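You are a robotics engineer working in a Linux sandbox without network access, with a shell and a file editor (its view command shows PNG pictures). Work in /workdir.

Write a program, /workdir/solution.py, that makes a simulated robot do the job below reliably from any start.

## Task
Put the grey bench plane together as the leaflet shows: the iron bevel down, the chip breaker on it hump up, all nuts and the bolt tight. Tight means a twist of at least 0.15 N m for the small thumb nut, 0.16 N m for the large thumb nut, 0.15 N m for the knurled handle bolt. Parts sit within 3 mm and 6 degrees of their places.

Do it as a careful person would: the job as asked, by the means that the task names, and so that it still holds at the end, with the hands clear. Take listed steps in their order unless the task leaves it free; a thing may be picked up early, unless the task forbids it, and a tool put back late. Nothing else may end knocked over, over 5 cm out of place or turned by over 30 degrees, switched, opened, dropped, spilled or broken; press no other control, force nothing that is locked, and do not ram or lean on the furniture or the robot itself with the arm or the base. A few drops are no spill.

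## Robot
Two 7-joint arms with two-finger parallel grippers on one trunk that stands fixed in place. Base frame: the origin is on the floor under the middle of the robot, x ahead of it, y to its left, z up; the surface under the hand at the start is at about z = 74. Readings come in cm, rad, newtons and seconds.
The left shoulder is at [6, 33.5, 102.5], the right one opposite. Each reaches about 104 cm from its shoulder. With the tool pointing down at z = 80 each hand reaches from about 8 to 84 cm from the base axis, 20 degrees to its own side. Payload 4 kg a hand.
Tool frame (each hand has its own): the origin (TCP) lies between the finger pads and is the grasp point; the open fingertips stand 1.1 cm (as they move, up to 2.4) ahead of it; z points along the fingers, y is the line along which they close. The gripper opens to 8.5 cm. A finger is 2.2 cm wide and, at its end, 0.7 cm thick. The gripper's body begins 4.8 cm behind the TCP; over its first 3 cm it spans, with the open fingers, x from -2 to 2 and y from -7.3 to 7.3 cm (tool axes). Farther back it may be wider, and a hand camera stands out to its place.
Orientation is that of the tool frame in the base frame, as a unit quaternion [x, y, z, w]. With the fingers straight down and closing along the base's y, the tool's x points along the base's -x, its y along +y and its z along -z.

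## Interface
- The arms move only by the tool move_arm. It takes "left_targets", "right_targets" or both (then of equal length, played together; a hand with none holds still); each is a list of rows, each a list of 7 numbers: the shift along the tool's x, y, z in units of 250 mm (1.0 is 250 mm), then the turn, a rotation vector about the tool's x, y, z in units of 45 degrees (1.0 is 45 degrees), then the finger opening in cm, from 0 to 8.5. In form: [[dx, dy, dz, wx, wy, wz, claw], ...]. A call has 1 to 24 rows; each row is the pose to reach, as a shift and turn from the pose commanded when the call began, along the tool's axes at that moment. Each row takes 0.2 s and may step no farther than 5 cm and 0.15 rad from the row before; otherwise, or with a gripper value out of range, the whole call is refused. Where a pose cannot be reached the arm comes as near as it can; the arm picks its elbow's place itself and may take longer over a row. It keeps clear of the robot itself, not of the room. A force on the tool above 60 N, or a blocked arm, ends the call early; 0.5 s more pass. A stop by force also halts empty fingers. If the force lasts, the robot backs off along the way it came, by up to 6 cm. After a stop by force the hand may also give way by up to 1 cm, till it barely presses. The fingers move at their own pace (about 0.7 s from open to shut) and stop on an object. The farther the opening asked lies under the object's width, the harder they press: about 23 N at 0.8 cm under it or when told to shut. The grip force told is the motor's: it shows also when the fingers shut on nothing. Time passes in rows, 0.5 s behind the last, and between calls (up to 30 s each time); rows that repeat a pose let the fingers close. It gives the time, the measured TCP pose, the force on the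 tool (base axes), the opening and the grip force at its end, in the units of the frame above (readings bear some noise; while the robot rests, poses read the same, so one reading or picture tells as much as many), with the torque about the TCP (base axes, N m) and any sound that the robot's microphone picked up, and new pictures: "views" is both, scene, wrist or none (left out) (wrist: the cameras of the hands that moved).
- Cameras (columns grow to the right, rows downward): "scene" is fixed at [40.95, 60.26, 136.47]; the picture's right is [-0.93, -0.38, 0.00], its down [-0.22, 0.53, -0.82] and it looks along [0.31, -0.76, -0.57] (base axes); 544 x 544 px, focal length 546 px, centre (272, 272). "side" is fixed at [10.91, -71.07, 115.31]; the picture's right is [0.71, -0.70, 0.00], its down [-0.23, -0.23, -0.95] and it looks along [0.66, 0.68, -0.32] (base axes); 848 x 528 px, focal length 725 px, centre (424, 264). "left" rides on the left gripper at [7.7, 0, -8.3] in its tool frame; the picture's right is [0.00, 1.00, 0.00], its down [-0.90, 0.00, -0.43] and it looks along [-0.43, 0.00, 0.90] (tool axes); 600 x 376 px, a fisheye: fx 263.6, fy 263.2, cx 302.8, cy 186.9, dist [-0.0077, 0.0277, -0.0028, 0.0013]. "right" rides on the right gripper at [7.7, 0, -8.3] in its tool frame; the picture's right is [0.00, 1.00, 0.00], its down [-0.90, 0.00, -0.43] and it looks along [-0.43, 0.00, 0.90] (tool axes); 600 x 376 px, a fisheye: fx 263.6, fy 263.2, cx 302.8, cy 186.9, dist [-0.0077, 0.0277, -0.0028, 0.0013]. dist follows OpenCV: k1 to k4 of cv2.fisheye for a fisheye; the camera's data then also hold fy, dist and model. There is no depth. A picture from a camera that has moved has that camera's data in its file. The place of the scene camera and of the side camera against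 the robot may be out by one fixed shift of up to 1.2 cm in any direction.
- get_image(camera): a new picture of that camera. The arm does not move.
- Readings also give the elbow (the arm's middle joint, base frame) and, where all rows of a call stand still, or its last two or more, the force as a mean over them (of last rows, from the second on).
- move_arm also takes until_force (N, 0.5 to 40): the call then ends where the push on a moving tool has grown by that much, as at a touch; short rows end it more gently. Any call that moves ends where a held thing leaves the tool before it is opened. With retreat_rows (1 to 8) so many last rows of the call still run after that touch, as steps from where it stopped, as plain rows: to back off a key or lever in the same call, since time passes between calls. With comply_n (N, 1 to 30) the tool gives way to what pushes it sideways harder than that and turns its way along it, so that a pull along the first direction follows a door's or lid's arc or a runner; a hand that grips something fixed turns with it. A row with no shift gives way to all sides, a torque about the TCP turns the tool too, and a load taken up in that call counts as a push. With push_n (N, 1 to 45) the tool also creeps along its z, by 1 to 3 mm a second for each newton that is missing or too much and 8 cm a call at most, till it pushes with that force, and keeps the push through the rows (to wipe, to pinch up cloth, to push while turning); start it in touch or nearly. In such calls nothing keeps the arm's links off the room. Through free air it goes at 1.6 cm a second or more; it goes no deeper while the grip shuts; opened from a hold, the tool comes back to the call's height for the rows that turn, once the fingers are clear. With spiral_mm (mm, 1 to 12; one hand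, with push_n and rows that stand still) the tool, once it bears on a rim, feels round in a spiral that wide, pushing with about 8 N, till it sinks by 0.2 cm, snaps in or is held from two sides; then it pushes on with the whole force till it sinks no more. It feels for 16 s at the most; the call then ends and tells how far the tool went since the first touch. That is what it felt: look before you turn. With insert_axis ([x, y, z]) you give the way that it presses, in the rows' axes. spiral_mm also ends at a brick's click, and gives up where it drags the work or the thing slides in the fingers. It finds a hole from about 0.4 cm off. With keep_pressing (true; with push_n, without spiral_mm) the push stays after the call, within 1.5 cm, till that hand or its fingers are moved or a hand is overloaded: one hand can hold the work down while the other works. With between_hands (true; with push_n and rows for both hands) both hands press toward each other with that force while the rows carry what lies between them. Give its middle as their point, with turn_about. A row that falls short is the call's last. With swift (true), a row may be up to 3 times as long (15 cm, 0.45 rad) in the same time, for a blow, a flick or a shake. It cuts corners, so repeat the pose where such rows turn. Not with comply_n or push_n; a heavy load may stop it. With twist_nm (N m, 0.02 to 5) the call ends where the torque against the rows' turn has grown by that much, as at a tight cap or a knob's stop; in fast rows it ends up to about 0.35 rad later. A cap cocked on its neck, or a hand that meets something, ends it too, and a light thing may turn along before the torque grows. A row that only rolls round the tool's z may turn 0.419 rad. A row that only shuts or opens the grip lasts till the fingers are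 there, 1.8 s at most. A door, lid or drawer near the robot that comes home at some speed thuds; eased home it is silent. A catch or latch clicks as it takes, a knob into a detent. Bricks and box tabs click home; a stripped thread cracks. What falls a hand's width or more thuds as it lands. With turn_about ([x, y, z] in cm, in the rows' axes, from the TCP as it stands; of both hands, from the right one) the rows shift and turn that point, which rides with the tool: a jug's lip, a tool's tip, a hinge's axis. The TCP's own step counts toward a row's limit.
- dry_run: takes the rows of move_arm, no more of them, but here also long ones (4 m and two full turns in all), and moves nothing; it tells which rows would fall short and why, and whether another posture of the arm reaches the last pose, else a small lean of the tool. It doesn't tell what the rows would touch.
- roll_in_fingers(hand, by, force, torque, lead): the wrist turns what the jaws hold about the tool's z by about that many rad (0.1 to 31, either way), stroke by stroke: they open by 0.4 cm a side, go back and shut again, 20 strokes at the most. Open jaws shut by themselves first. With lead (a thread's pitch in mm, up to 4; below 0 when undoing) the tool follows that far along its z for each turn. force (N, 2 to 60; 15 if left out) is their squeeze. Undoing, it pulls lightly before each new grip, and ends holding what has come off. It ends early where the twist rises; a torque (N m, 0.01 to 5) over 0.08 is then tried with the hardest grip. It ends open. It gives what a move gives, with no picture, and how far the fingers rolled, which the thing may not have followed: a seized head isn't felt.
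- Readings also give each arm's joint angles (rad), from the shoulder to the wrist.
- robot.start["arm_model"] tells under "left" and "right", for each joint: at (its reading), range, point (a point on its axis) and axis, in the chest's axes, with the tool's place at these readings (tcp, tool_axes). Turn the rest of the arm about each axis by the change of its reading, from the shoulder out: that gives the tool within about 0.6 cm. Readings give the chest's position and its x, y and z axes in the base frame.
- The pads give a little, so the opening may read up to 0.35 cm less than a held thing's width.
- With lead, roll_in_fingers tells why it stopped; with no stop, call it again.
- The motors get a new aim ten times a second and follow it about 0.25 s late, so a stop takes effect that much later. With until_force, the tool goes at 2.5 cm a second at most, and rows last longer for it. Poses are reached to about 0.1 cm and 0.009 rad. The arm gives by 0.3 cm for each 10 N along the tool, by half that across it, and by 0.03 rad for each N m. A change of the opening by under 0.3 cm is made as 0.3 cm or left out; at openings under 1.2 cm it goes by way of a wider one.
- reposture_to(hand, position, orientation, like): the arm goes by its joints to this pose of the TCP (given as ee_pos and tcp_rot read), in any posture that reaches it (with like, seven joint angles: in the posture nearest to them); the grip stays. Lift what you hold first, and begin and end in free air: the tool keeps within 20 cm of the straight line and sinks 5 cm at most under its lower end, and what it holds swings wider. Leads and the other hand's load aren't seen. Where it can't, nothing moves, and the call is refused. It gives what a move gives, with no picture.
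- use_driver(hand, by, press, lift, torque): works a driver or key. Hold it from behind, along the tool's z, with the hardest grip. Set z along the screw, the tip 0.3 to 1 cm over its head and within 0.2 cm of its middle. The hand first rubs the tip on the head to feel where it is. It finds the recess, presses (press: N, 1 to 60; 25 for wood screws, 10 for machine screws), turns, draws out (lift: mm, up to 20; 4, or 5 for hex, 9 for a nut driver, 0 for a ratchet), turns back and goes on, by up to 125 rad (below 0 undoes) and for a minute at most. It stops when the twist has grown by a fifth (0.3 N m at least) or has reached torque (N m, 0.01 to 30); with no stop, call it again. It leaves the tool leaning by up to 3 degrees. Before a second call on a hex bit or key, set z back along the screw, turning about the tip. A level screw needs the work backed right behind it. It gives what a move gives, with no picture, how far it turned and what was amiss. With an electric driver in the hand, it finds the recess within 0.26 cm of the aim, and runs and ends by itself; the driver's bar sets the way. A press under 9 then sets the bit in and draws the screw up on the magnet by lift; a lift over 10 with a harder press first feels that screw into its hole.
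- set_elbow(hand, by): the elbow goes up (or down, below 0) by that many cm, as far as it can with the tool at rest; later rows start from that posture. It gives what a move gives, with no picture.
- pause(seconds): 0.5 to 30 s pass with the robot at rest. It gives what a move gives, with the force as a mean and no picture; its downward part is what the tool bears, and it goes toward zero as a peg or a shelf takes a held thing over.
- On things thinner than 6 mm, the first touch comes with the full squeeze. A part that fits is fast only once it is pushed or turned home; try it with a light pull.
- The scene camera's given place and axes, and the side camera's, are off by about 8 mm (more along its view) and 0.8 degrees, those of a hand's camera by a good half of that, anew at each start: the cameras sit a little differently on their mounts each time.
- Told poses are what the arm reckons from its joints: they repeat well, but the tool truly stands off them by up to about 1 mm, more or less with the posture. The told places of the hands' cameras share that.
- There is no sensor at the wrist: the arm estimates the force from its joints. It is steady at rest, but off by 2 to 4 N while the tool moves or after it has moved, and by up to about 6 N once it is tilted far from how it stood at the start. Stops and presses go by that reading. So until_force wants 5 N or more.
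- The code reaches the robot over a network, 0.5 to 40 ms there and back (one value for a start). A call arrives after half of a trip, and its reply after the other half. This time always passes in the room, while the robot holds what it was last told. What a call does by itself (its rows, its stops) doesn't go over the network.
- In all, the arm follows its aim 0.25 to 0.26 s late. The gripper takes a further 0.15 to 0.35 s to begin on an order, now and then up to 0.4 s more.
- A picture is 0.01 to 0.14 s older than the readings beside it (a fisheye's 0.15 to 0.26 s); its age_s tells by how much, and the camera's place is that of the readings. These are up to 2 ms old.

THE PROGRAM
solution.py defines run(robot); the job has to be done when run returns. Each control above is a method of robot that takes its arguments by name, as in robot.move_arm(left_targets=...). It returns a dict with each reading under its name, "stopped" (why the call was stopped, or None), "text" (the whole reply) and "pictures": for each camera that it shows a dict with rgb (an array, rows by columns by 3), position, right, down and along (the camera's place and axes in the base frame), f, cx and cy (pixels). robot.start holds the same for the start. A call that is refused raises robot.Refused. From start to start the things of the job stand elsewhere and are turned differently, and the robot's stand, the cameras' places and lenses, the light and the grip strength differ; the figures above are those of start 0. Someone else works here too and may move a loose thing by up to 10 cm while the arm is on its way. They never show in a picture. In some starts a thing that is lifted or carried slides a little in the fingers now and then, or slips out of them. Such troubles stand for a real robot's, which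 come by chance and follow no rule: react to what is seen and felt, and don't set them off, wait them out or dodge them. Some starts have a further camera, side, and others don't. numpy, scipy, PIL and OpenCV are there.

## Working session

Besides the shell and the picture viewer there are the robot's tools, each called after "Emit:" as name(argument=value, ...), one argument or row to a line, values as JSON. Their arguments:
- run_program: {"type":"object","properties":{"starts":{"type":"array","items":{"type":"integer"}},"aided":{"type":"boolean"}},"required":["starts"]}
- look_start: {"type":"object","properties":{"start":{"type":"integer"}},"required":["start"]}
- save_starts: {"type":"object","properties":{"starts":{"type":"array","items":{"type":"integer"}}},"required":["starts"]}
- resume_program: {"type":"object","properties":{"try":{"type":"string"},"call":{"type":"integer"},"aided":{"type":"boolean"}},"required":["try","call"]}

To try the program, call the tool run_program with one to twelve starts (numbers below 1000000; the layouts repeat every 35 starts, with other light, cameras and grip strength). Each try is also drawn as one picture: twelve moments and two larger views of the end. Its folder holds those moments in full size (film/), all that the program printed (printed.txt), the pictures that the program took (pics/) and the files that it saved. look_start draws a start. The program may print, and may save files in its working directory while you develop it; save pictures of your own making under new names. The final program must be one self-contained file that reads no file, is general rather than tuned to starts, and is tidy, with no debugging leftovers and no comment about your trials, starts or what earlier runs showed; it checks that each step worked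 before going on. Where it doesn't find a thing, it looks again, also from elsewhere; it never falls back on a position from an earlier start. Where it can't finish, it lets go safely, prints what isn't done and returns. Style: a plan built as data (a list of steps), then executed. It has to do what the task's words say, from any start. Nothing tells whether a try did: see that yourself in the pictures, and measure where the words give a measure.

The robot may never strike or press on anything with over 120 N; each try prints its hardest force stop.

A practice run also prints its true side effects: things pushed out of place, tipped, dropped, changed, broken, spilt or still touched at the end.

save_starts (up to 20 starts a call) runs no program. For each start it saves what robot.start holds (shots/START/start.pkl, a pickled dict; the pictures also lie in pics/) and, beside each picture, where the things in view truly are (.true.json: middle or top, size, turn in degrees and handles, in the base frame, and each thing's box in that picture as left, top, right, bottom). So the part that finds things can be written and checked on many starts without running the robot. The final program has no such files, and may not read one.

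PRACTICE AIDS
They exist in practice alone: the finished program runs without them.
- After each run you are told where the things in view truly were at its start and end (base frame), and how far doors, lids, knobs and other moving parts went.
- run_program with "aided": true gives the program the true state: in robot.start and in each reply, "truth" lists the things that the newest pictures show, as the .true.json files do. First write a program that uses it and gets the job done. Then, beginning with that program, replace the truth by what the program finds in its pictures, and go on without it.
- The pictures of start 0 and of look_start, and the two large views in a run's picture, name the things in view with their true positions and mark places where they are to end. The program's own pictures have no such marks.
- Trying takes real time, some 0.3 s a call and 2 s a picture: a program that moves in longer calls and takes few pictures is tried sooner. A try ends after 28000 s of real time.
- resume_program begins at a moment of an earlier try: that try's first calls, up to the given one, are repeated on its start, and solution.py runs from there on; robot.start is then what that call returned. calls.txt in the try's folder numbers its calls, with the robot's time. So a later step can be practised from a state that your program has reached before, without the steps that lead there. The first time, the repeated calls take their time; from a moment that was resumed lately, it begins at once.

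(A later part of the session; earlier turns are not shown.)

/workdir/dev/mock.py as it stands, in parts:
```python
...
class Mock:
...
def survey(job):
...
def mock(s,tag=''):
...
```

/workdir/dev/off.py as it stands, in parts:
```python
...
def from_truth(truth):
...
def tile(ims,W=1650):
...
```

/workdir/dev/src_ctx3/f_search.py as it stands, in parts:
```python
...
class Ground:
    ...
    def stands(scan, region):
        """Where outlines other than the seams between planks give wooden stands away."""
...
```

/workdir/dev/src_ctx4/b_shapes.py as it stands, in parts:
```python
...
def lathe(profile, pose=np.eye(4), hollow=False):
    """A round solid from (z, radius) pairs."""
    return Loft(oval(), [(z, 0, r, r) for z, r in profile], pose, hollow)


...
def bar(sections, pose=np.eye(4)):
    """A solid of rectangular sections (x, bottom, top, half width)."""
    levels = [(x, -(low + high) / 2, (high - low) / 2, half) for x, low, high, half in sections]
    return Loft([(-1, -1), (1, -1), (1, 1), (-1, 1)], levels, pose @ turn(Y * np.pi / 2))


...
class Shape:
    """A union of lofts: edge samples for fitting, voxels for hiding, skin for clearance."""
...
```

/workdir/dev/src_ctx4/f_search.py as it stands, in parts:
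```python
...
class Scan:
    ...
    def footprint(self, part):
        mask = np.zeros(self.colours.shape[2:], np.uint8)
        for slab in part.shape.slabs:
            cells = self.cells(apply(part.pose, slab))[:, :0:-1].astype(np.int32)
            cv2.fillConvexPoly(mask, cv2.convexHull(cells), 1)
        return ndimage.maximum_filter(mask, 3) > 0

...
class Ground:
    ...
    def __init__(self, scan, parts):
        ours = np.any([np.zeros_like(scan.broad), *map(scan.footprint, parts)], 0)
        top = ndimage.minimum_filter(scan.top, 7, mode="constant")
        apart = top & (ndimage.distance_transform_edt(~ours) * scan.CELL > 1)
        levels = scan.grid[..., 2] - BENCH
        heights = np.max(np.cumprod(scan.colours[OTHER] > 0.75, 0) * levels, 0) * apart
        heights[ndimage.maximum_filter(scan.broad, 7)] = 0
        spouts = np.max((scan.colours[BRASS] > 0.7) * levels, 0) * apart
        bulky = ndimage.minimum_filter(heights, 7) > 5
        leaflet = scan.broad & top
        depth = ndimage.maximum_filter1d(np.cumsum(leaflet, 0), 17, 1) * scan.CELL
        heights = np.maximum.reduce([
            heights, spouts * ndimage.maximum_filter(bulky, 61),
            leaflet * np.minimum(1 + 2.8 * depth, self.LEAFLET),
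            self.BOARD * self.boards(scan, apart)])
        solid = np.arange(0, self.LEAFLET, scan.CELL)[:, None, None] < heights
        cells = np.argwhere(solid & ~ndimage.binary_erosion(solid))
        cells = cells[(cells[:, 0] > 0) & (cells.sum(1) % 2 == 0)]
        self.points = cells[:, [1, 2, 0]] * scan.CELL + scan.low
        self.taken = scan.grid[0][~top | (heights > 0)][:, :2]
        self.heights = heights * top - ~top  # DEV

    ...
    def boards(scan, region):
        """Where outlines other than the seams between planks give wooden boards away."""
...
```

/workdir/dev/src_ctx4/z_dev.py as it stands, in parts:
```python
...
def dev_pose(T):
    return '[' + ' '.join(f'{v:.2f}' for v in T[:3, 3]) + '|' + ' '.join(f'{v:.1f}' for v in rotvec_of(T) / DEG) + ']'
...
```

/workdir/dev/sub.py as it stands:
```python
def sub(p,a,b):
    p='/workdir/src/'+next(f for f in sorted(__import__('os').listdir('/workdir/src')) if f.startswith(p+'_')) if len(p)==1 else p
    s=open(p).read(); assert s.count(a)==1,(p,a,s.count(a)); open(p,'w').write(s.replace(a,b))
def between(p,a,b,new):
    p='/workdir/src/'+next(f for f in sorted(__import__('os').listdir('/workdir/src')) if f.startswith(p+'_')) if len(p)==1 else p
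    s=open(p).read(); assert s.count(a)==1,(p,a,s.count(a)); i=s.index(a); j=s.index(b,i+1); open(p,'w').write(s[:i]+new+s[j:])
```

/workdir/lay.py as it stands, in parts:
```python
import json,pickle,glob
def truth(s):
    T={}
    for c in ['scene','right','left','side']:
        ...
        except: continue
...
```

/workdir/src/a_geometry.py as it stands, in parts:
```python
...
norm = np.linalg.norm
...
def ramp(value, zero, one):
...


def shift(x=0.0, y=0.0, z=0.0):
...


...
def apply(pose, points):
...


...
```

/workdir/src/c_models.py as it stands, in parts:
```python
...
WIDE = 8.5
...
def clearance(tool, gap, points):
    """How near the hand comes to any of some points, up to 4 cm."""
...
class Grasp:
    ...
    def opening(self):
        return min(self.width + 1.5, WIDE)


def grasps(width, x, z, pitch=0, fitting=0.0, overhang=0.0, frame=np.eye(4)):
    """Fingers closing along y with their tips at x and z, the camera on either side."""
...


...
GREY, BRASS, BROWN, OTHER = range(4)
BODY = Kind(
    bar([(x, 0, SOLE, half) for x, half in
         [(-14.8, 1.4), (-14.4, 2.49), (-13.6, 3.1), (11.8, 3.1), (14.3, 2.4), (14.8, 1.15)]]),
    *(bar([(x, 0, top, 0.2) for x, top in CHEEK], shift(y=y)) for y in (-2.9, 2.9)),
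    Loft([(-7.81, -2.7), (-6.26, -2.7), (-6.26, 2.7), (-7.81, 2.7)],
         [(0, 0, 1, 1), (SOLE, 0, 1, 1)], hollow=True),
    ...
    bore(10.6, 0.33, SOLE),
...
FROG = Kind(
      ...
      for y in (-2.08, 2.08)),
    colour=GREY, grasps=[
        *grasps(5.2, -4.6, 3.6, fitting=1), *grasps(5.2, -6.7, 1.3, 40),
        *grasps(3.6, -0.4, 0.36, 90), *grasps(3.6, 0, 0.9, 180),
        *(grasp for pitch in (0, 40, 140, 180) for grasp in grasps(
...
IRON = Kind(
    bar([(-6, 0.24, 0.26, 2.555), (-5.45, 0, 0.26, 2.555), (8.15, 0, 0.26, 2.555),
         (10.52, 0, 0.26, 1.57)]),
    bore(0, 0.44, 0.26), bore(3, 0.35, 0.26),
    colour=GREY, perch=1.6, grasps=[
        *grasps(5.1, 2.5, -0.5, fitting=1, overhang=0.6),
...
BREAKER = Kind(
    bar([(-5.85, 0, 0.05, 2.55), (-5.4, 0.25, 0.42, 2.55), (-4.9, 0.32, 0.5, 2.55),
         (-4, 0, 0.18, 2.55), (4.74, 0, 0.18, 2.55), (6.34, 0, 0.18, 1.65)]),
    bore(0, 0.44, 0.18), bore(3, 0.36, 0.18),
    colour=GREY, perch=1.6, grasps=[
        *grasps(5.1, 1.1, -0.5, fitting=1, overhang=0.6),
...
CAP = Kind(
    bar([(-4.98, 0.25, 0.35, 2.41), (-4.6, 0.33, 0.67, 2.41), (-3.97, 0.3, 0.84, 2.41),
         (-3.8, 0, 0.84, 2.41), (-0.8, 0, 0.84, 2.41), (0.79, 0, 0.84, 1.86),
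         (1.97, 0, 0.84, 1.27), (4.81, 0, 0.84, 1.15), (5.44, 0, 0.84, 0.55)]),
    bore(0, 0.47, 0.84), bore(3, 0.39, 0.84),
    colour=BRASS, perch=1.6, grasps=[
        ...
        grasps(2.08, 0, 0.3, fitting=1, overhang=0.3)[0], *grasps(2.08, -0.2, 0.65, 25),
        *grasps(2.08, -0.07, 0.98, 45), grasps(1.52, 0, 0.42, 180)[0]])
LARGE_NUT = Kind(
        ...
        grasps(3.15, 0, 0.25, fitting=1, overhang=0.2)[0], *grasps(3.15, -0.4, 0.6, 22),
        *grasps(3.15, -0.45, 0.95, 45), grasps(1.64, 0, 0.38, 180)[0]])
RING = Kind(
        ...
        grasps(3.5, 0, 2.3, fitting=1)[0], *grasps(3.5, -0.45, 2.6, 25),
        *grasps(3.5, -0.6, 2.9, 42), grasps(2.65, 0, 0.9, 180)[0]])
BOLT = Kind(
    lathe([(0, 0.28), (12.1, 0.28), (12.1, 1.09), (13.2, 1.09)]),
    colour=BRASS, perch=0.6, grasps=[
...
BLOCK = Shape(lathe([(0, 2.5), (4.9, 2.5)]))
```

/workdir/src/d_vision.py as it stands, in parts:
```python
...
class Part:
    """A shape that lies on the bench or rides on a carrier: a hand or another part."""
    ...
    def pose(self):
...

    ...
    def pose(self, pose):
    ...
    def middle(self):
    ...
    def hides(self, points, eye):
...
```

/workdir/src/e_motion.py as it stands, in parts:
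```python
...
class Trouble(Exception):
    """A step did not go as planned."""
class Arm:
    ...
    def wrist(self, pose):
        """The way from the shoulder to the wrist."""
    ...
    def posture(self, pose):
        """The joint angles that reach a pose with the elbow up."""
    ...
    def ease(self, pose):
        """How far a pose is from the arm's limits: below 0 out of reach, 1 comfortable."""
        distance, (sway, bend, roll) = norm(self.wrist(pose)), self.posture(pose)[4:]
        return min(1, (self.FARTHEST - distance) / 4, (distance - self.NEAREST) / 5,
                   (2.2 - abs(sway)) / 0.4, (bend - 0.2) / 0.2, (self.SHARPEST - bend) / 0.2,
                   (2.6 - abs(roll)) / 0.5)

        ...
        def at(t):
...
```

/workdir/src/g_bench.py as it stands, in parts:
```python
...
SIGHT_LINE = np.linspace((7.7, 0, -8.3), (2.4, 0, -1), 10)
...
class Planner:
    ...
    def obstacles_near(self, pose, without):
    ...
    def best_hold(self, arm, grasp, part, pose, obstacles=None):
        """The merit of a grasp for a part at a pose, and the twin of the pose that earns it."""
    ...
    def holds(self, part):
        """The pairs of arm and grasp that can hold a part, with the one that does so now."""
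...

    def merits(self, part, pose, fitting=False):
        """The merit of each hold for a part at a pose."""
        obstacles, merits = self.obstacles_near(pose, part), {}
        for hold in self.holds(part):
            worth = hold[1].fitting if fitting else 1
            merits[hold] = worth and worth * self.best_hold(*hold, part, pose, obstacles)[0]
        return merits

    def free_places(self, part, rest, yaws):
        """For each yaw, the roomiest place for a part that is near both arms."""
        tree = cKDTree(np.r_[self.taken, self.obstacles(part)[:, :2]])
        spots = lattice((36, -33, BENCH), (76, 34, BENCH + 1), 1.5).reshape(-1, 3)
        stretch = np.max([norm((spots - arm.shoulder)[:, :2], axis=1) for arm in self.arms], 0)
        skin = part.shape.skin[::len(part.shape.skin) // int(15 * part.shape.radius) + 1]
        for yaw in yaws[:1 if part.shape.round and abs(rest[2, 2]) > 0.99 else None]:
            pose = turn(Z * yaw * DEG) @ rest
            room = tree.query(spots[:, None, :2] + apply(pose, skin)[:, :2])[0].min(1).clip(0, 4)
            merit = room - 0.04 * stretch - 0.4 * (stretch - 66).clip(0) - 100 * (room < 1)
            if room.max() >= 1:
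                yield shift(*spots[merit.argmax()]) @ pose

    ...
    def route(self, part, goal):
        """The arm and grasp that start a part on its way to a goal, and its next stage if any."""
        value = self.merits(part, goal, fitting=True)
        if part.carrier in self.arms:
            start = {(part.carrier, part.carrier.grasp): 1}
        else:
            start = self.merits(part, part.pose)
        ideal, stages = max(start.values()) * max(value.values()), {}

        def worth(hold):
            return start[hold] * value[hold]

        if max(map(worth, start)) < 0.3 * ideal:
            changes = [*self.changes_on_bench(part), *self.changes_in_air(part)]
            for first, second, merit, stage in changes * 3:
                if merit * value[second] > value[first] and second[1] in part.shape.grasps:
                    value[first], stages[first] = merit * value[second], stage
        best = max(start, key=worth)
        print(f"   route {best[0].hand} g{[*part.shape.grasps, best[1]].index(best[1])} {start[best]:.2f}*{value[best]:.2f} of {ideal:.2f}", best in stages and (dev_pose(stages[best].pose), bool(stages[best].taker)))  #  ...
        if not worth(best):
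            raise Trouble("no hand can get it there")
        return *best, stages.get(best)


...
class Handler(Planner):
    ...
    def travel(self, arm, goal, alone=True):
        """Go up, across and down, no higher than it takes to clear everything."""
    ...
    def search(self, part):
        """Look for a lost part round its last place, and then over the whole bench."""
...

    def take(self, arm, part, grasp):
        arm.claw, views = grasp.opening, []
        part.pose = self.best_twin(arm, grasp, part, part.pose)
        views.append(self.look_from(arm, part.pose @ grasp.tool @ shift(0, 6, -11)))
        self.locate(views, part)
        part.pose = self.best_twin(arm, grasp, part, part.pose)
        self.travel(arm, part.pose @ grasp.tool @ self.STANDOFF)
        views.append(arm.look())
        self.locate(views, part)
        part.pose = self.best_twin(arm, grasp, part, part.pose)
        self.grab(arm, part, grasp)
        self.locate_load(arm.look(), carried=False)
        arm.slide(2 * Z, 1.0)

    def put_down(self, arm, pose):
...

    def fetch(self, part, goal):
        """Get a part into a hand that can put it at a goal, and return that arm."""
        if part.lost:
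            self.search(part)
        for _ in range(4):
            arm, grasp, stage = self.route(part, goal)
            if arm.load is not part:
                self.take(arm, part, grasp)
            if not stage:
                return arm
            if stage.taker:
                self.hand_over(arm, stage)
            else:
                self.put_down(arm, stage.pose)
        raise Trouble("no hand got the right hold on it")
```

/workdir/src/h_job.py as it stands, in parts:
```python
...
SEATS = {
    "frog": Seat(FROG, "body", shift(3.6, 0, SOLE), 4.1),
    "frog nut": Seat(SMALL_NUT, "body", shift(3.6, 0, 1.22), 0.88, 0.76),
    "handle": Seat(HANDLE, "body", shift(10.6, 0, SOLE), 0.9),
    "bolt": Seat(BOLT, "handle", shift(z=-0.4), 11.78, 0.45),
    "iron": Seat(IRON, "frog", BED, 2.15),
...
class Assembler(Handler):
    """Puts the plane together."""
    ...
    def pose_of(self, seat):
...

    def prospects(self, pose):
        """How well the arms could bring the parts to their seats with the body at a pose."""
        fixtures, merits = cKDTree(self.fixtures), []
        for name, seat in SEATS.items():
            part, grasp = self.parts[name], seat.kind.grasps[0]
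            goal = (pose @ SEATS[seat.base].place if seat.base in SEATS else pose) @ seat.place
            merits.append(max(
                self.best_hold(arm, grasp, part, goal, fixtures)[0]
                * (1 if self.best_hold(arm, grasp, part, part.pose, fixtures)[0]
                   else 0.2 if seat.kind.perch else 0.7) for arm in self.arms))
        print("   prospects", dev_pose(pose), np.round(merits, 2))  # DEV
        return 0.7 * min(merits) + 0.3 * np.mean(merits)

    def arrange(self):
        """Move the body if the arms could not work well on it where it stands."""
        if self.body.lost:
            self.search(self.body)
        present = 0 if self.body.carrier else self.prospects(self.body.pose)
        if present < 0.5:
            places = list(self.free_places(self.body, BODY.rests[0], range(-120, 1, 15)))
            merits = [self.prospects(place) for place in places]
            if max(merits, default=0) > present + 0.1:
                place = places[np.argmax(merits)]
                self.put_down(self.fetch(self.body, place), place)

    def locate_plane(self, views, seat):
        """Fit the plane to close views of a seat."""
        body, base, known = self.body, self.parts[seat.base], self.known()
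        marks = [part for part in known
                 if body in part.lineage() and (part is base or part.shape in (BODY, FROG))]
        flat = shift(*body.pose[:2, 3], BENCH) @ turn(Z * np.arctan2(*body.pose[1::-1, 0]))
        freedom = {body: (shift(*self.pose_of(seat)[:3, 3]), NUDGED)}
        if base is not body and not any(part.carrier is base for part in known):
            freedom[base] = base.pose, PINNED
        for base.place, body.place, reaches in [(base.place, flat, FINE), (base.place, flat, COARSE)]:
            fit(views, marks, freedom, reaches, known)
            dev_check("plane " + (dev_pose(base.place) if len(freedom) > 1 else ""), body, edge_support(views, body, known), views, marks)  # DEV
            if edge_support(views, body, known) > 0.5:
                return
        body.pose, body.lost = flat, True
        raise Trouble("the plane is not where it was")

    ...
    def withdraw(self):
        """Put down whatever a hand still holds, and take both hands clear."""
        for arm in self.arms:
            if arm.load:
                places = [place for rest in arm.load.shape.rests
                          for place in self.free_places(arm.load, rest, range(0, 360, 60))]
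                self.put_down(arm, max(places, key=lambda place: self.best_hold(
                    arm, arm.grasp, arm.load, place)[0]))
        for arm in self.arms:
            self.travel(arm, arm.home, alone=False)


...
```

```bash
cd /workdir && sed -i 's/(2.6 - abs(roll)) \/ 0.5)/(2.8 - abs(roll)) \/ 0.6)/' src/e_motion.py && python3 -c "
import pickle,glob
for d in sorted(glob.glob('runs/017_*')):
    print(d[5:], [l.strip()[:100] for l in open(d+'/printed.txt')][:3])
"; grep -h -o "gap [0-9.]* [0-9.]*" runs/018_start{129,164,59,94}/printed.txt runs/00[3-9]*/printed.txt -H| awk '$3>12{a[$1]=$3} END{for(k in a)print k,a[k]}' | sort
```

```text
017_start37 ['short 50 -5', '[ 3.06  -0.883  1.545  1.358  0.899  1.719 -1.478] 34.5', '[ 0.806  0.688  0.223  0.89  -0.138  1.576 -1.508] 33.5']
017_start49 ['short 40 35', 'short 62 32', 'short 62 8']
017_start50 ['[ 0.548  0.723 -0.405  0.869  0.262  1.592 -1.726] 17.8', '[ 0.77   0.686  0.141  0.888 -0.089  1.574 -1.527] 18.2', '6332 89']
017_start53 ['[ 0.716  0.691  0.014  0.878 -0.012  1.576 -1.576] 18.2', '[ 0.672  0.689 -0.091  0.887  0.056  1.567 -1.611] 17.4', '6441 97']
017_start54 ['[ 0.517  0.735 -0.49   0.869  0.319  1.602 -1.756] 17.1', '[ 0.747  0.688  0.091  0.885 -0.061  1.573 -1.548] 18.3', '6336 89']
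017_start58 ['[ 0.585  0.712 -0.309  0.871  0.199  1.585 -1.695] 24.9', '[ 0.731  0.688  0.052  0.885 -0.037  1.571 -1.557] 24.1', '6392 103']
017_start62 ['[ 0.63   0.7   -0.194  0.876  0.124  1.578 -1.648] 17.2', '[ 0.744  0.684  0.086  0.89  -0.058  1.567 -1.552] 16.4', '6391 106']
017_start63 ['[ 0.707  0.686 -0.005  0.888  0.002  1.566 -1.587] 19.5', '[ 0.674  0.691 -0.087  0.883  0.056  1.569 -1.613] 18.6', '6440 94']
017_start68 ['[ 0.613  0.7   -0.241  0.883  0.157  1.571 -1.67 ] 22.0', '[ 0.819  0.693  0.26   0.885 -0.166  1.585 -1.492] 22.3', '6392 99']
017_start69 ['[ 0.873  0.695  0.391  0.899 -0.251  1.585 -1.436] 19.1', '[ 0.791  0.691  0.197  0.883 -0.127  1.58  -1.51 ] 19.3', '6336 89']
runs/008_start3/printed.txt:gap 26.7
runs/009_start11/printed.txt:gap 36.8
```

```bash
cd /workdir && export OMP_NUM_THREADS=1; (python3 dev/mock.py 15 34 > /tmp/m1.txt 2>&1 &  python3 dev/mock.py 28 18 > /tmp/m2.txt 2>&1; wait); cat /tmp/m1.txt /tmp/m2.txt
```

```text
15  121s sim 41 pics 12 ease 1.0 R0:0.0 R0:0.0 R0:0.0 R0:0.0 R0:0.0 R0:0.0 arcs [] Trying to stand the body within reach: no hand can get it there.
34  241s sim 41 pics 12 ease 1.0 R0:0.0 R0:0.0 R0:0.0 R0:0.0 R0:0.0 R0:0.0 arcs [] Trying to stand the body within reach: no hand can get it there.
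28  180s sim 41 pics 12 ease 1.0 R0:0.0 R0:0.0 R0:0.0 R0:0.0 R0:0.0 R0:0.0 arcs [] Trying to stand the body within reach: no hand can get it there.
18  32s sim 259 pics 35 ease 0.0 R0:0.2 L0:0.9 R0:1.0 R0:0.0 R0:0.0 R0:0.0 R0:0.0 R0:0.0 R0:0.0 arcs [0.9] Trying to start the bolt through the handle: no hand can get it there.
```

```bash
cd /workdir; for s in 15 34 28 18; do echo "# $s"; grep -E "prospects|route" /tmp/mock$s.txt | head -11 | cut -c1-150| tail -$([ $s = 18 ] && echo 11 || echo 11) | sed 's/prospects//' | head -11; done
```

```text
# 15
    [64.20 -9.80 74.00|0.0 0.0 75.0] [0.98 1.   0.   0.   0.19 0.18 0.96 1.   0.67 0.68 1.  ]
    [59.46 -2.44 74.00|-0.0 -0.0 -120.0] [0.68 1.   0.86 1.   0.88 0.83 0.85 0.51 0.7  0.7  0.7 ]
    [59.72 -2.55 74.00|-0.0 -0.0 -105.0] [0.81 1.   0.94 1.   0.96 0.96 0.96 0.7  0.7  0.7  0.7 ]
    [61.50 -5.59 74.00|-0.0 -0.0 -90.0] [0.96 1.   0.96 1.   0.96 0.96 0.96 0.7  0.7  0.7  0.7 ]
    [58.78 -4.05 74.00|-0.0 -0.0 -75.0] [0.96 1.   0.97 1.   0.88 0.83 0.91 0.7  0.7  0.7  1.  ]
    [60.54 -3.94 74.00|-0.0 -0.0 -60.0] [0.97 1.   0.97 1.   0.71 0.62 0.96 0.85 0.7  0.7  1.  ]
    [59.27 -0.77 74.00|-0.0 -0.0 -45.0] [0.97 1.   0.85 0.72 0.19 0.19 0.96 1.   0.7  0.7  1.  ]
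    [60.94 -0.54 74.00|-0.0 -0.0 -30.0] [0.98 1.   0.   0.   0.19 0.19 0.96 1.   0.7  0.7  1.  ]
    [59.55 2.72 74.00|-0.0 -0.0 -15.0] [0.98 1.   0.   0.   0.19 0.18 0.96 1.   0.7  0.7  1.  ]
    [59.59 4.50 74.00|0.0 -0.0 0.0] [0.99 1.   0.   0.   0.51 0.4  0.9  1.   0.7  0.7  1.  ]
   route right g0 0.98*0.00 of 0.00 False
# 34
    [48.90 20.10 74.00|0.0 0.0 -11.0] [1.   1.   1.   0.2  0.19 0.19 0.19 0.7  1.   0.7  1.  ]
    [53.46 8.06 74.00|-0.0 -0.0 -120.0] [0.97 1.   0.97 1.   0.8  0.79 0.82 1.   1.   0.7  1.  ]
    [59.72 -1.05 74.00|-0.0 -0.0 -105.0] [0.97 1.   0.64 1.   0.96 0.96 0.96 1.   1.   0.7  1.  ]
    [61.50 1.91 74.00|-0.0 -0.0 -90.0] [0.98 1.   0.67 1.   0.96 0.96 0.96 1.   1.   0.7  1.  ]
    [63.28 0.45 74.00|-0.0 -0.0 -75.0] [0.98 1.   0.68 0.98 0.96 0.93 0.96 1.   1.   0.7  1.  ]
    [63.54 0.56 74.00|-0.0 -0.0 -60.0] [0.99 0.99 0.47 0.5  0.81 0.74 0.85 1.   1.   0.7  1.  ]
    [63.77 0.73 74.00|-0.0 -0.0 -45.0] [0.99 0.87 0.   0.   0.19 0.19 0.19 0.7  1.   0.7  1.  ]
    [47.44 -3.54 74.00|-0.0 -0.0 -30.0] [1.   1.   0.9  1.   0.14 0.13 0.14 0.7  1.   0.7  1.  ]
    [47.55 -3.28 74.00|-0.0 -0.0 -15.0] [0.99 1.   0.99 1.   0.1  0.09 0.12 0.7  1.   0.7  1.  ]
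    [59.59 -7.50 74.00|0.0 -0.0 0.0] [0.99 1.   0.23 0.   0.95 0.9  0.96 1.   1.   0.7  1.  ]
   route right g0 0.00*0.00 of 0.00 False
# 28
    [76.70 12.10 74.00|0.0 0.0 88.0] [0. 0. 0. 0. 0. 0. 0. 0. 0. 0. 0.]
    [68.46 2.06 74.00|-0.0 -0.0 -120.0] [0.3  0.74 0.64 1.   0.   0.   0.   0.   0.   0.   0.  ]
    [47.72 7.95 74.00|-0.0 -0.0 -105.0] [0.97 1.   0.68 1.   0.67 0.65 0.7  1.   0.98 0.7  1.  ]
    [46.50 1.91 74.00|-0.0 -0.0 -90.0] [0.98 1.   0.96 1.   0.55 0.49 0.61 1.   1.   1.   1.  ]
    [48.28 4.95 74.00|-0.0 -0.0 -75.0] [0.99 1.   0.96 1.   0.22 0.   0.36 1.   1.   1.   1.  ]
    [66.54 6.56 74.00|-0.0 -0.0 -60.0] [0.99 0.44 0.   0.   0.89 0.84 0.93 1.   1.   0.7  1.  ]
    [63.77 11.23 74.00|-0.0 -0.0 -45.0] [0.99 0.7  0.   0.   0.43 0.3  0.51 0.39 0.98 0.7  1.  ]
    [56.44 15.96 74.00|-0.0 -0.0 -30.0] [1.   0.7  0.7  0.2  0.17 0.17 0.17 0.81 1.   0.73 1.  ]
    [56.55 16.22 74.00|-0.0 -0.0 -15.0] [1.   0.7  0.7  0.2  0.19 0.19 0.19 1.   1.   1.   1.  ]
    [58.09 4.50 74.00|0.0 -0.0 0.0] [0.99 0.94 0.15 0.   0.45 0.34 0.53 1.   1.   1.   1.  ]
   route right g0 0.00*0.30 of 0.00 False
# 18
    [62.20 2.90 74.00|0.0 0.0 -74.0] [0.84 1.   0.97 0.18 0.91 0.87 0.94 1.   0.7  0.7  1.  ]
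    [63.96 0.56 74.00|-0.0 -0.0 -120.0] [0.64 1.   0.63 0.2  0.   0.   0.   0.   0.6  0.54 0.64]
    [61.22 1.95 74.00|-0.0 -0.0 -105.0] [0.76 1.   0.89 0.2  0.96 0.96 0.96 1.   0.7  0.7  1.  ]
    [60.00 3.41 74.00|-0.0 -0.0 -90.0] [0.96 1.   0.96 0.2  0.94 0.92 0.96 1.   0.7  0.7  1.  ]
    [60.28 4.95 74.00|-0.0 -0.0 -75.0] [0.89 1.   0.96 0.2  0.85 0.81 0.88 1.   0.7  0.7  1.  ]
    [60.54 5.06 74.00|-0.0 -0.0 -60.0] [0.89 1.   0.74 0.12 0.65 0.57 0.7  1.   0.7  0.7  1.  ]
    [62.27 6.73 74.00|-0.0 -0.0 -45.0] [0.7  1.   0.   0.   0.12 0.11 0.11 0.39 0.7  0.7  1.  ]
    [60.94 6.96 74.00|-0.0 -0.0 -30.0] [0.77 1.   0.   0.   0.19 0.19 0.19 1.   0.7  0.7  1.  ]
    [61.05 11.72 74.00|-0.0 -0.0 -15.0] [0.7  1.   0.   0.   0.19 0.19 0.19 1.   0.7  0.7  1.  ]
    [62.59 13.50 74.00|0.0 -0.0 0.0] [0.7  1.   0.   0.   0.19 0.19 0.19 1.   0.7  0.7  1.  ]
   route right g0 0.96*0.25 of 0.29 False
```

```bash
cd /workdir && cat > /tmp/t.py <<'E'
__name__='x'
exec(open('/workdir/dev/mock.py').read())
def why(job,arm,g,part,pose):
    tool=pose@g.tool; ob=job.obstacles_near(pose,part)
    return f"{arm.hand[0]} d{norm(arm.wrist(tool)):.0f} e{arm.ease(tool):.1f} {np.round(arm.posture(tool)[4:],1)} room {min(clearance(tool@shift(z=-b),g.opening,ob.data) for b in (0,2.5,5,10)):.1f} sight {ob.query(apply(tool,SIGHT_LINE))[0].min():.1f}"
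def J(s):
    global S; S=s; m=Mock(S); job=Assembler(m); DEVT['job']=job; job.sweep=lambda:0; survey(job); return job
E
cp /tmp/t.py dev/why.py; cat >> /tmp/t.py <<'E'
for s in range(35):
    job=J(s); bad=[]
    for n,p in job.parts.items():
        m=job.merits(p,p.pose)
        if max(m.values())<.3: bad.append(f"{n}:{max(m.values()):.2f}(d{min(norm(a.wrist(p.pose@p.shape.grasps[0].tool)) for a in job.arms):.0f})")
    if bad: print(s,*bad)
job=J(15)
for a in job.arms:
    for g in BODY.grasps: print(why(job,a,g,job.body,at(61.5,-5.6,74,-90)))
job=J(34)
for a in job.arms:
    for g in BODY.grasps: print(why(job,a,g,job.body,job.body.pose))
E
OMP_NUM_THREADS=1 python3 /tmp/t.py
```

```text
10 knob:0.00(d75)
12 knob nut:0.00(d51)
16 ring:0.00(d72)
17 body:0.00(d72)
18 knob:0.00(d89)
19 handle:0.00(d74)
23 body:0.00(d66)
27 ring:0.00(d46)
28 body:0.00(d75)
30 body:0.08(d71)
34 body:0.00(d44)
r d63 e1.0 [-0.   1.  -2.1] room 2.8 sight 10.7
r d63 e1.0 [-0.   1.   1.1] room 2.8 sight 10.8
l d67 e1.0 [-0.   1.2  1. ] room 2.8 sight 10.7
l d67 e1.0 [-0.   1.2 -2.2] room 2.8 sight 10.8
r d68 e1.0 [ 0.   1.2 -1.1] room 0.0 sight 5.3
r d68 e1.0 [0.  1.2 2. ] room 0.0 sight 2.2
l d44 e1.0 [-0.   0.5 -0.1] room 0.0 sight 5.3
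l d44 e-0.4 [-0.   0.5  3. ] room 0.0 sight 2.2
```

```bash
cd /workdir && cat > /tmp/t.py <<'E'
exec(open('/workdir/dev/why.py').read())
print([ (s,round(norm(a.wrist(from_truth(truth(s))['bolt'].pose@BOLT.grasps[0].tool)))) for a in J(0).arms[:1] for s in range(35)])
for k,K in SH.items(): print(k,[round(np.degrees(np.arccos(np.clip(r[2,2],-1,1)))) for r in K.rests],end='; ')
ims=[]
for s,n in [(10,'knob'),(12,'knob nut'),(16,'ring'),(18,'knob'),(19,'handle'),(23,'body'),(34,'body'),(28,'body')]:
    job=J(s); p=job.parts[n]; k=5; im=np.full((76*k,82*k,3),255,np.uint8)
    def dr(P,c):
        for x,y in P[:,:2]: cv2.circle(im,(int((42-y)*k),int((100-x)*k)),1,c,-1)
    dr(job.taken,(220,220,220)); dr(job.fixtures,(150,150,150))
    for q in job.parts.values(): dr(q.points,(0,0,255) if q is p else (200,80,0))
    cv2.putText(im,f'{s} {n}',(5,20),0,.7,(0,0,0),2); ims.append(im)
tile(ims)
E
OMP_NUM_THREADS=1 python3 /tmp/t.py
```

```text
[(0, 73), (1, 58), (2, 58), (3, 68), (4, 68), (5, 63), (6, 63), (7, 69), (8, 68), (9, 64), (10, 69), (11, 65), (12, 68), (13, 68), (14, 58), (15, 68), (16, 68), (17, 73), (18, 73), (19, 63), (20, 63), (21, 68), (22, 68), (23, 58), (24, 64), (25, 63), (26, 73), (27, 63), (28, 68), (29, 63), (30, 68), (31, 58), (32, 68), (33, 59), (34, 60)]
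body [0, 90, 90, 161, 161]; frog [0, 90, 90, 121, 121, 111, 130]; handle [0, 90, 90, 180]; iron [0, 180]; breaker [0, 178]; cap [0, 180, 90, 90]; ring [0, 180, 90]; knob [0, 83, 180]; bolt [0, 86, 180]; large [0, 180, 90]; nut1 [0, 180, 90]; nut2 [0, 180, 90]; 
```

View /tmp/a.png

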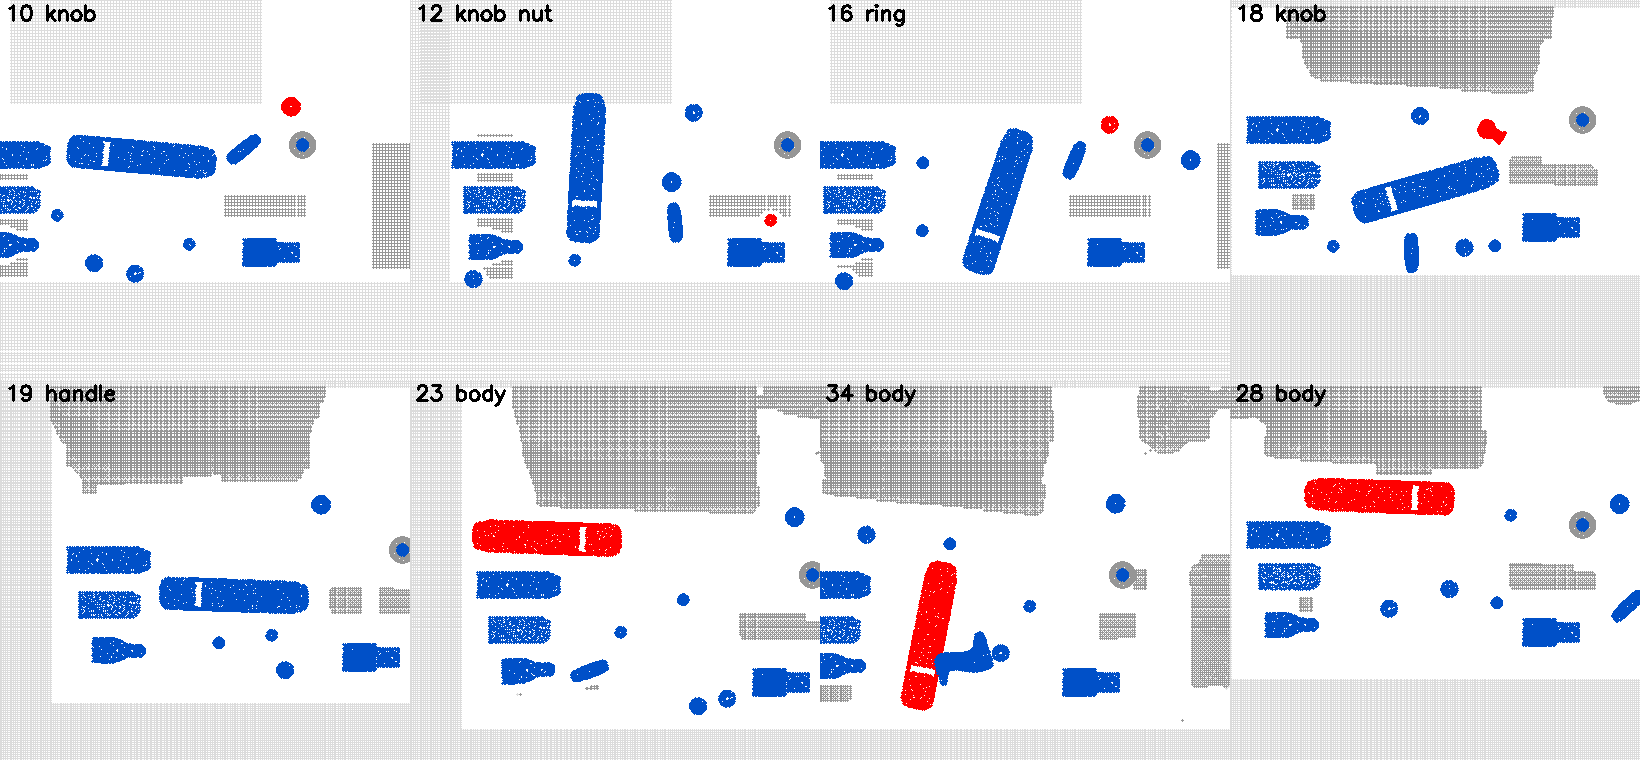

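```bash
cd /workdir && python3 -c "
from lay import truth
for s in (23,28,17,30,19,34):
    print(s,[(t['name'][:14],t['centre'],t['size'],t['yaw']) for t in truth(s) if any(w in t['name'] for w in ('leaflet','body'))or (s in(19,34) and 'plane handle' in t['name'])])
import cv2,numpy as np,glob
ims=[]
for s in (23,28,34):
    im=cv2.imread(glob.glob(f'shots/{s}/pics/*left.png')[0]); ims.append(im)
    ims.append(cv2.resize(cv2.imread(glob.glob(f'shots/{s}/pics/*scene.png')[0])[100:413,20:520],(600,376)))
cv2.imwrite('/tmp/a.png',np.vstack([np.hstack(ims[0::2]),np.hstack(ims[1::2])]))"
```

```text
23 [('grey plane bod', [68.4, 14.6, 77.6], [29.6, 6.2, 7.2], 88.0)]
28 [('grey plane bod', [76.7, 12.1, 77.6], [29.6, 6.2, 7.2], 88.0)]
17 [('grey plane bod', [67.6, -0.2, 77.6], [29.6, 6.2, 7.2], 179.0)]
30 [('grey plane bod', [71.6, 5.3, 77.6], [29.6, 6.2, 7.2], -94.0)]
19 [('grey plane bod', [56.9, -4.8, 77.6], [29.6, 6.2, 7.2], -92.0), ('plane handle', [76.7, -48.6, 79.7], [7.6, 2.4, 11.4], -103.0)]
34 [('grey plane bod', [48.9, 20.1, 77.6], [29.6, 6.2, 7.2], -11.0), ('plane handle', [44.3, 13.5, 77.6], [7.6, 2.4, 11.4], -161.0)]
```

View /tmp/a.png

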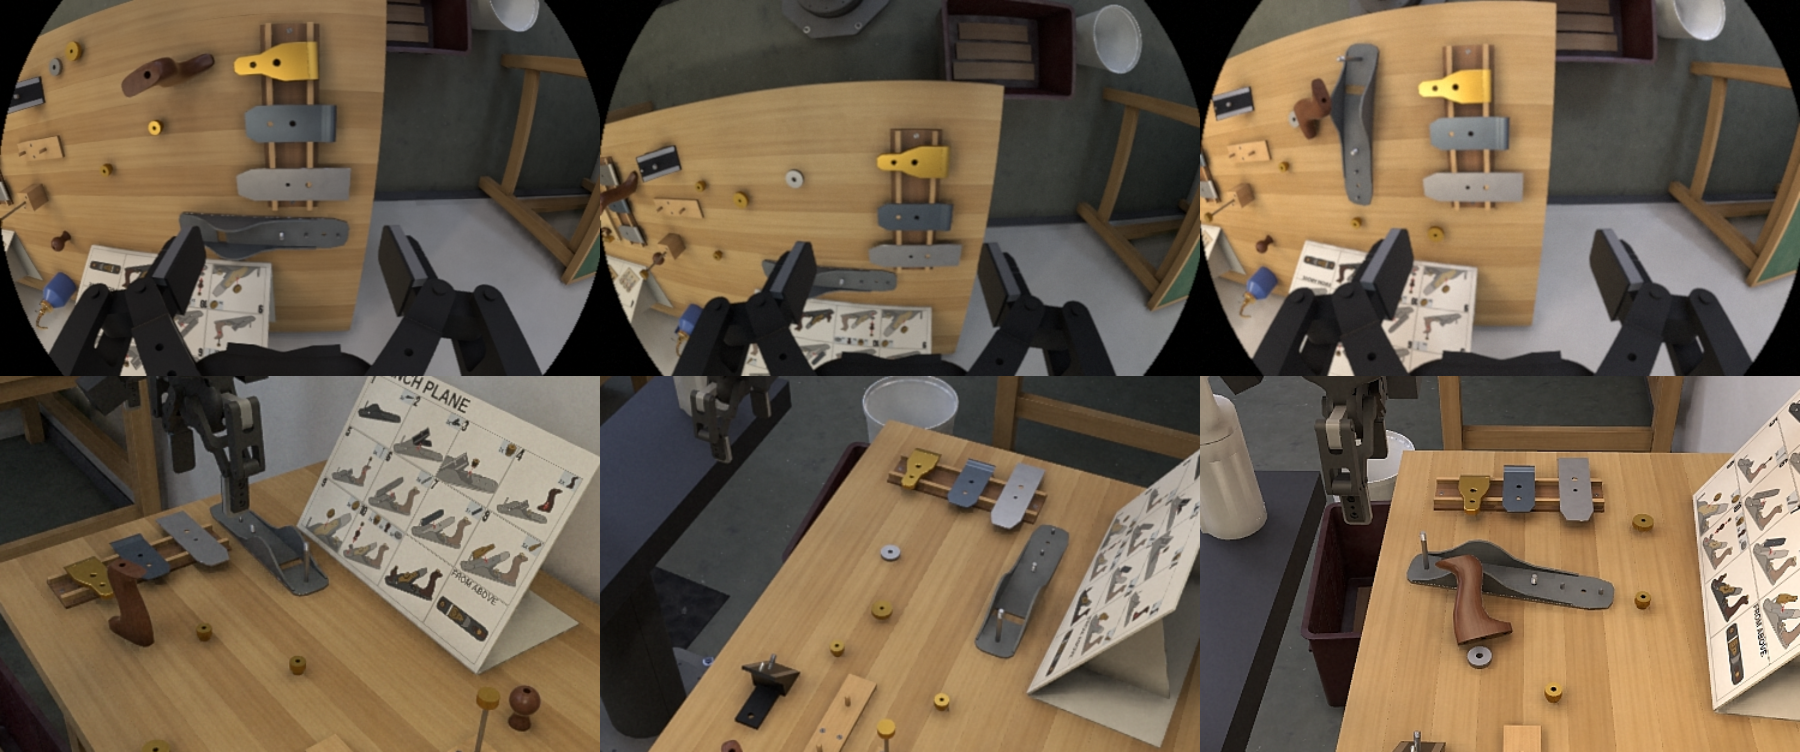

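```bash
cd /workdir && cat > /tmp/e.py <<'E'
exec(open('/workdir/dev/sub.py').read())
sub('c','min(self.width + 1.5, WIDE)','min(self.width + 1.5, 7.2)')
sub('c','''    colour=GREY, grasps=grasps(6.2, -1.6, 0.6, fitting=1))''','''    colour=GREY, grasps=[
        *grasps(6.2, -1.6, 0.5, fitting=1), *grasps(6.2, -1.6, 1.8, fitting=0.5),
        *grasps(6.2, -2.1, 1.5, 25, fitting=0.5), *grasps(6.2, -1.2, 1.5, -25, fitting=0.5)])''')
sub('c','''        grasps(2.2, 0, 11.75, fitting=1, overhang=0.4)[0], *grasps(0.56, -0.65, 9.3, 90)])''','''        grasps(2.2, 0, 11.75, fitting=1, overhang=0.4)[0],
        grasps(2.2, -0.2, 11.95, 14, fitting=0.7, overhang=0.4)[1], *grasps(0.56, -0.65, 9.3, 90)])''')
sub('c','''*grasps(3.5, -0.6, 2.9, 42), grasps''','''*grasps(3.5, -0.6, 2.9, 42), *grasps(3.5, -0.9, 3.2, 70), grasps''')
sub('c','''*grasps(2.08, -0.07, 0.98, 45), grasps''','''*grasps(2.08, -0.07, 0.98, 45), *grasps(2.08, -0.7, 1.2, 90), grasps''')
sub('c','''*grasps(3.15, -0.45, 0.95, 45), grasps''','''*grasps(3.15, -0.45, 0.95, 45), *grasps(3.15, -0.8, 0.9, 90), grasps''')
between('g','    def merits(self','    def free_places','''    def merits(self, part, pose, fitting=False, obstacles=None):
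        """The merit of each hold for a part at a pose, or for fitting it there."""
        obstacles, merits = obstacles or self.obstacles_near(pose, part), {}
        for hold in self.holds(part):
            worth = hold[1].fitting if fitting else 1
            merits[hold] = worth and worth * self.best_hold(*hold, part, pose, obstacles)[0]
        return merits

    def first_holds(self, part):
        """The merit of each hold with which a part can leave the place where it is."""
        if part.carrier in self.arms:
            return {(part.carrier, part.carrier.grasp): 1}
        return self.merits(part, part.pose)

''')
between('g','''        value = self.merits(part, goal, fitting=True)
''','        ideal, stages','''        start, value = self.first_holds(part), self.merits(part, goal, fitting=True)
''')
between('g','    def fetch(self','        for _ in range(4):','''    def set_aside(self, part):
        """Put a part on the best free place, upright if that can be done."""
        start, best = self.first_holds(part), (0, None, None)
        for rest in part.shape.rests:
            for place in self.free_places(part, rest, range(0, 360, 60)):
                merits, worth = self.merits(part, place), 1 if rest[2, 2] > 0.99 else 0.5
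                best = max(best, *((worth * start[hold] * merits[hold], hold, place)
                                   for hold in start), key=lambda choice: choice[0])
        if not best[0]:
            raise Trouble("no hand can set aside what is in the way")
        (arm, grasp), place = best[1:]
        self.take(arm, part, grasp)
        self.put_down(arm, place)

    def make_room(self, part, pose):
        """Set aside loose parts that overhang a part at a pose or keep every hand from it."""
        points = apply(pose, part.shape.skin)
        gaps = {other: cKDTree(points).query(other.points)[0].min() for other in self.parts.values()
                if not (other.lost or other.carrier or other.shape.perch or other in (part, self.body))}
        for other in sorted(gaps, key=gaps.get):
            if gaps[other] < 6 and (other.hides(points, points.mean(0) + 100 * Z).any()
                                    or max(self.merits(part, pose).values()) < 0.05):
                self.set_aside(other)

    def fetch(self, part, goal):
        """Get a part into a hand that can put it at a goal, and return that arm."""
        for arm in self.arms:
            if arm.load not in (part, None):
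                self.set_aside(arm.load)
        if part.lost:
            self.search(part)
        if not part.carrier:
            self.make_room(part, part.pose)
            self.make_room(part, goal)
''')
sub('g','''            if arm.load is not part:
                self.take(arm, part, grasp)
''','''            self.take(arm, part, grasp)
''')
sub('g','for _ in range(4):\n            arm, grasp, stage','for _ in range(5):\n            arm, grasp, stage')
sub('g','''    def take(self, arm, part, grasp):
''','''    def take(self, arm, part, grasp):
        """Pick a part up, unless the hand holds it already."""
        if arm.load is part:
            return
''')
between('h','    def prospects(self','    def locate_plane','''    def prospects(self, pose):
        """How well the arms could bring the parts to their seats with the body at a pose."""
        fixtures, best = cKDTree(self.fixtures), []
        for name, seat in SEATS.items():
            part, detour = self.parts[name], 0.2 if seat.kind.perch else 0.7
            goal = (pose @ SEATS[seat.base].place if seat.base in SEATS else pose) @ seat.place
            start, end = (self.merits(part, at, True, fixtures) for at in (part.pose, goal))
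            best.append(max(end[hold] * (1 if start[hold] else detour) for hold in end))
        print("   prospects", dev_pose(pose), np.round(best, 2))  # DEV
        return 0.7 * min(best) + 0.3 * np.mean(best)

    def arrange(self):
        """Move the body if the arms could not work well on it where it stands."""
        body = self.body
        if body.lost:
            self.search(body)
        present = 0 if body.carrier or body.pose[2, 2] < 0.999 else self.prospects(body.pose)
        if present > 0.45:
            return
        self.make_room(body, body.pose)
        start = self.first_holds(body)

        def merit(place):
            end = self.merits(body, place, fitting=True)
            return ramp(max(start[hold] * end[hold] for hold in start), 0, 0.1) * self.prospects(place)

        places = list(self.free_places(body, BODY.rests[0], range(-120, -59, 10)))
        merits = list(map(merit, places))
        if max(merits, default=0) > present + 0.1:
            place = places[np.argmax(merits)]
            self.put_down(self.fetch(body, place), place)

''')
between('h','''        for arm in self.arms:
            if arm.load:
                places''','''        for arm in self.arms:
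            self.travel(arm, arm.home''','''        for arm in self.arms:
            if arm.load:
                self.set_aside(arm.load)
''')
sub('f','''            self.BOARD * self.boards(scan, apart)])''','''            self.BOARD * self.boards(scan, apart),
            *(self.BOARD * scan.footprint(Part(RACK, part.pose @ shift(part.shape.middle[0])))
              for part in parts if part.shape in (IRON, BREAKER, CAP))])''')
sub('c','''BLOCK = Shape(lathe([(0, 2.5), (4.9, 2.5)]))
''','''BLOCK = Shape(lathe([(0, 2.5), (4.9, 2.5)]))
RACK = Shape(bar([(-3, -1.6, 0, 6), (3, -1.6, 0, 6)]))
''')
E
python3 /tmp/e.py; export OMP_NUM_THREADS=1; (timeout 280 python3 dev/mock.py 15 34 23 > /tmp/m1.txt 2>&1 & timeout 280 python3 dev/mock.py 28 18 17 > /tmp/m2.txt 2>&1; wait); cat /tmp/m1.txt /tmp/m2.txt
```

```text
15  110s sim 844 pics 113 ease -0.5 R0:0.9 R0:0.3 R0:0.8 R0:1.0 R0:0.7 L0:0.7 L0:0.4 L0:0.2 R3:0.3> L0:0.6 R2:0.1> R0:0.2 R3:0.4> R0:0.9 R0:0.8 arcs [0.9, 2.3, 1.6, 2.3]
34  114s sim 801 pics 109 ease -0.8 L0:0.9 L0:0.3 L0:0.8 R0:0.9 R0:0.9 L0:0.7 L0:0.6 L0:0.2 L0:0.6 L0:0.2 R3:0.4> L0:0.9 L0:0.8 arcs [0.9, 2.3, 1.6, 2.3]
28  40s sim 41 pics 12 ease 1.0 R0:0.0 R0:0.0 R0:0.0 R0:0.0 R0:0.0 R0:0.0 arcs [] Trying to seat the frog: no hand can get it there.
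18  63s sim 619 pics 85 ease 0.0 R0:0.2 L0:0.9 R0:1.0 R1:0.4 L0:0.6 L0:0.5 L0:0.2 L0:0.6 L2:0.1> L0:0.2 R0:0.0 R0:0.0 R0:0.0 R0:0.0 R0:0.0 R0:0.0 arcs [0.9, 2.3, 1.5] Trying to put the knob on the ring: no hand can get it there.
17  123s sim 851 pics 113 ease 0.0 R4:0.5 R0:0.3 R0:0.9 R3:0.4> R0:0.9 R1:0.4 L0:0.6 L0:0.6 L0:0.2 L0:0.6 R2:0.1> L0:0.2 R2:0.4> L0:0.8 L0:0.5 arcs [0.9, 2.3, 1.6, 2.3]
```

```bash
cd /workdir && cat > /tmp/t.py <<'E'
exec(open('/workdir/dev/why.py').read())
for s in (28,23):
    job=J(s)
    for g in BODY.grasps: print(s,*[why(job,a,g,job.body,job.body.pose) for a in job.arms[1:]])
    P=job.fixtures; b=job.body.middle; Q=P[(abs(P[:,1]-b[1])<3)&(P[:,0]>b[0])]; print(b,[(h,Q[Q[:,2]>74+h][:,0].min().round(1)) for h in (0.3,1,2,4,6,8,12)])
job=J(18); p=job.parts['knob']; print(dev_pose(p.pose),p.pose[:3,2]); print(np.round(list(job.merits(p,p.pose).values()),2))
print(np.round(list(job.merits(p,job.pose_of(SEATS['knob']),True).values()),2))
E
OMP_NUM_THREADS=1 python3 /tmp/t.py; grep -A3 "knob on" /tmp/mock18.txt | head -4
```

```text
28 l d75 e-0.6 [ 0.   1.6 -1.9] room 0.2 sight 5.2
28 l d75 e-0.6 [0.  1.6 1.3] room 0.2 sight 5.3
28 l d75 e-0.7 [ 0.   1.7 -1.9] room 1.3 sight 5.9
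28 l d75 e-0.7 [0.  1.7 1.3] room 1.3 sight 6.1
28 l d72 e0.0 [-0.4  1.3 -1.6] room 0.6 sight 5.1
28 l d72 e0.0 [-0.4  1.3  1.6] room 0.6 sight 6.3
28 l d79 e-1.8 [ 0.4  1.8 -2. ] room 0.7 sight 6.3
28 l d79 e-1.8 [0.4 1.8 1.2] room 0.7 sight 5.2
[76.7  12.1  77.61] [(0.3, np.float64(81.2)), (1, np.float64(84.4)), (2, np.float64(84.4)), (4, np.float64(85.2)), (6, np.float64(85.6)), (8, np.float64(86.4)), (12, np.float64(88.0))]
23 l d66 e1.0 [ 0.   1.1 -1.9] room 0.0 sight 6.9
23 l d66 e1.0 [0.  1.1 1.3] room 0.0 sight 6.7
23 l d66 e1.0 [ 0.   1.1 -1.9] room 0.0 sight 7.2
23 l d66 e1.0 [0.  1.1 1.3] room 0.0 sight 7.3
23 l d63 e1.0 [-0.5  1.  -1.4] room 0.0 sight 6.8
23 l d63 e1.0 [-0.5  1.   1.8] room 0.0 sight 7.3
23 l d71 e0.3 [ 0.4  1.5 -2.1] room 0.0 sight 7.2
23 l d71 e0.3 [0.4 1.5 1. ] room 0.0 sight 6.6
[68.4  14.6  77.61] [(0.3, np.float64(74.4)), (1, np.float64(75.6)), (2, np.float64(75.6)), (4, np.float64(75.6)), (6, np.float64(75.6)), (8, np.float64(75.6)), (12, np.float64(75.6))]
[72.27 -12.44 75.32|-42.0 75.3 47.4] [0.521 0.845 0.121]
[0. 0. 0. 0. 0. 0. 0. 0. 0. 0. 0. 0. 0. 0. 0. 0.]
[0.   0.   0.   0.   0.   0.   0.   0.   0.92 0.   0.   0.   0.   0.   0.   0.  ]
== 14 put the knob on the ring t=0 call=0 real=59
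   route right g0 0.00*0.00 of 0.00 False
Trying to put the knob on the ring: no hand can get it there.
== 14 put the knob on the ring t=0 call=0 real=59
```

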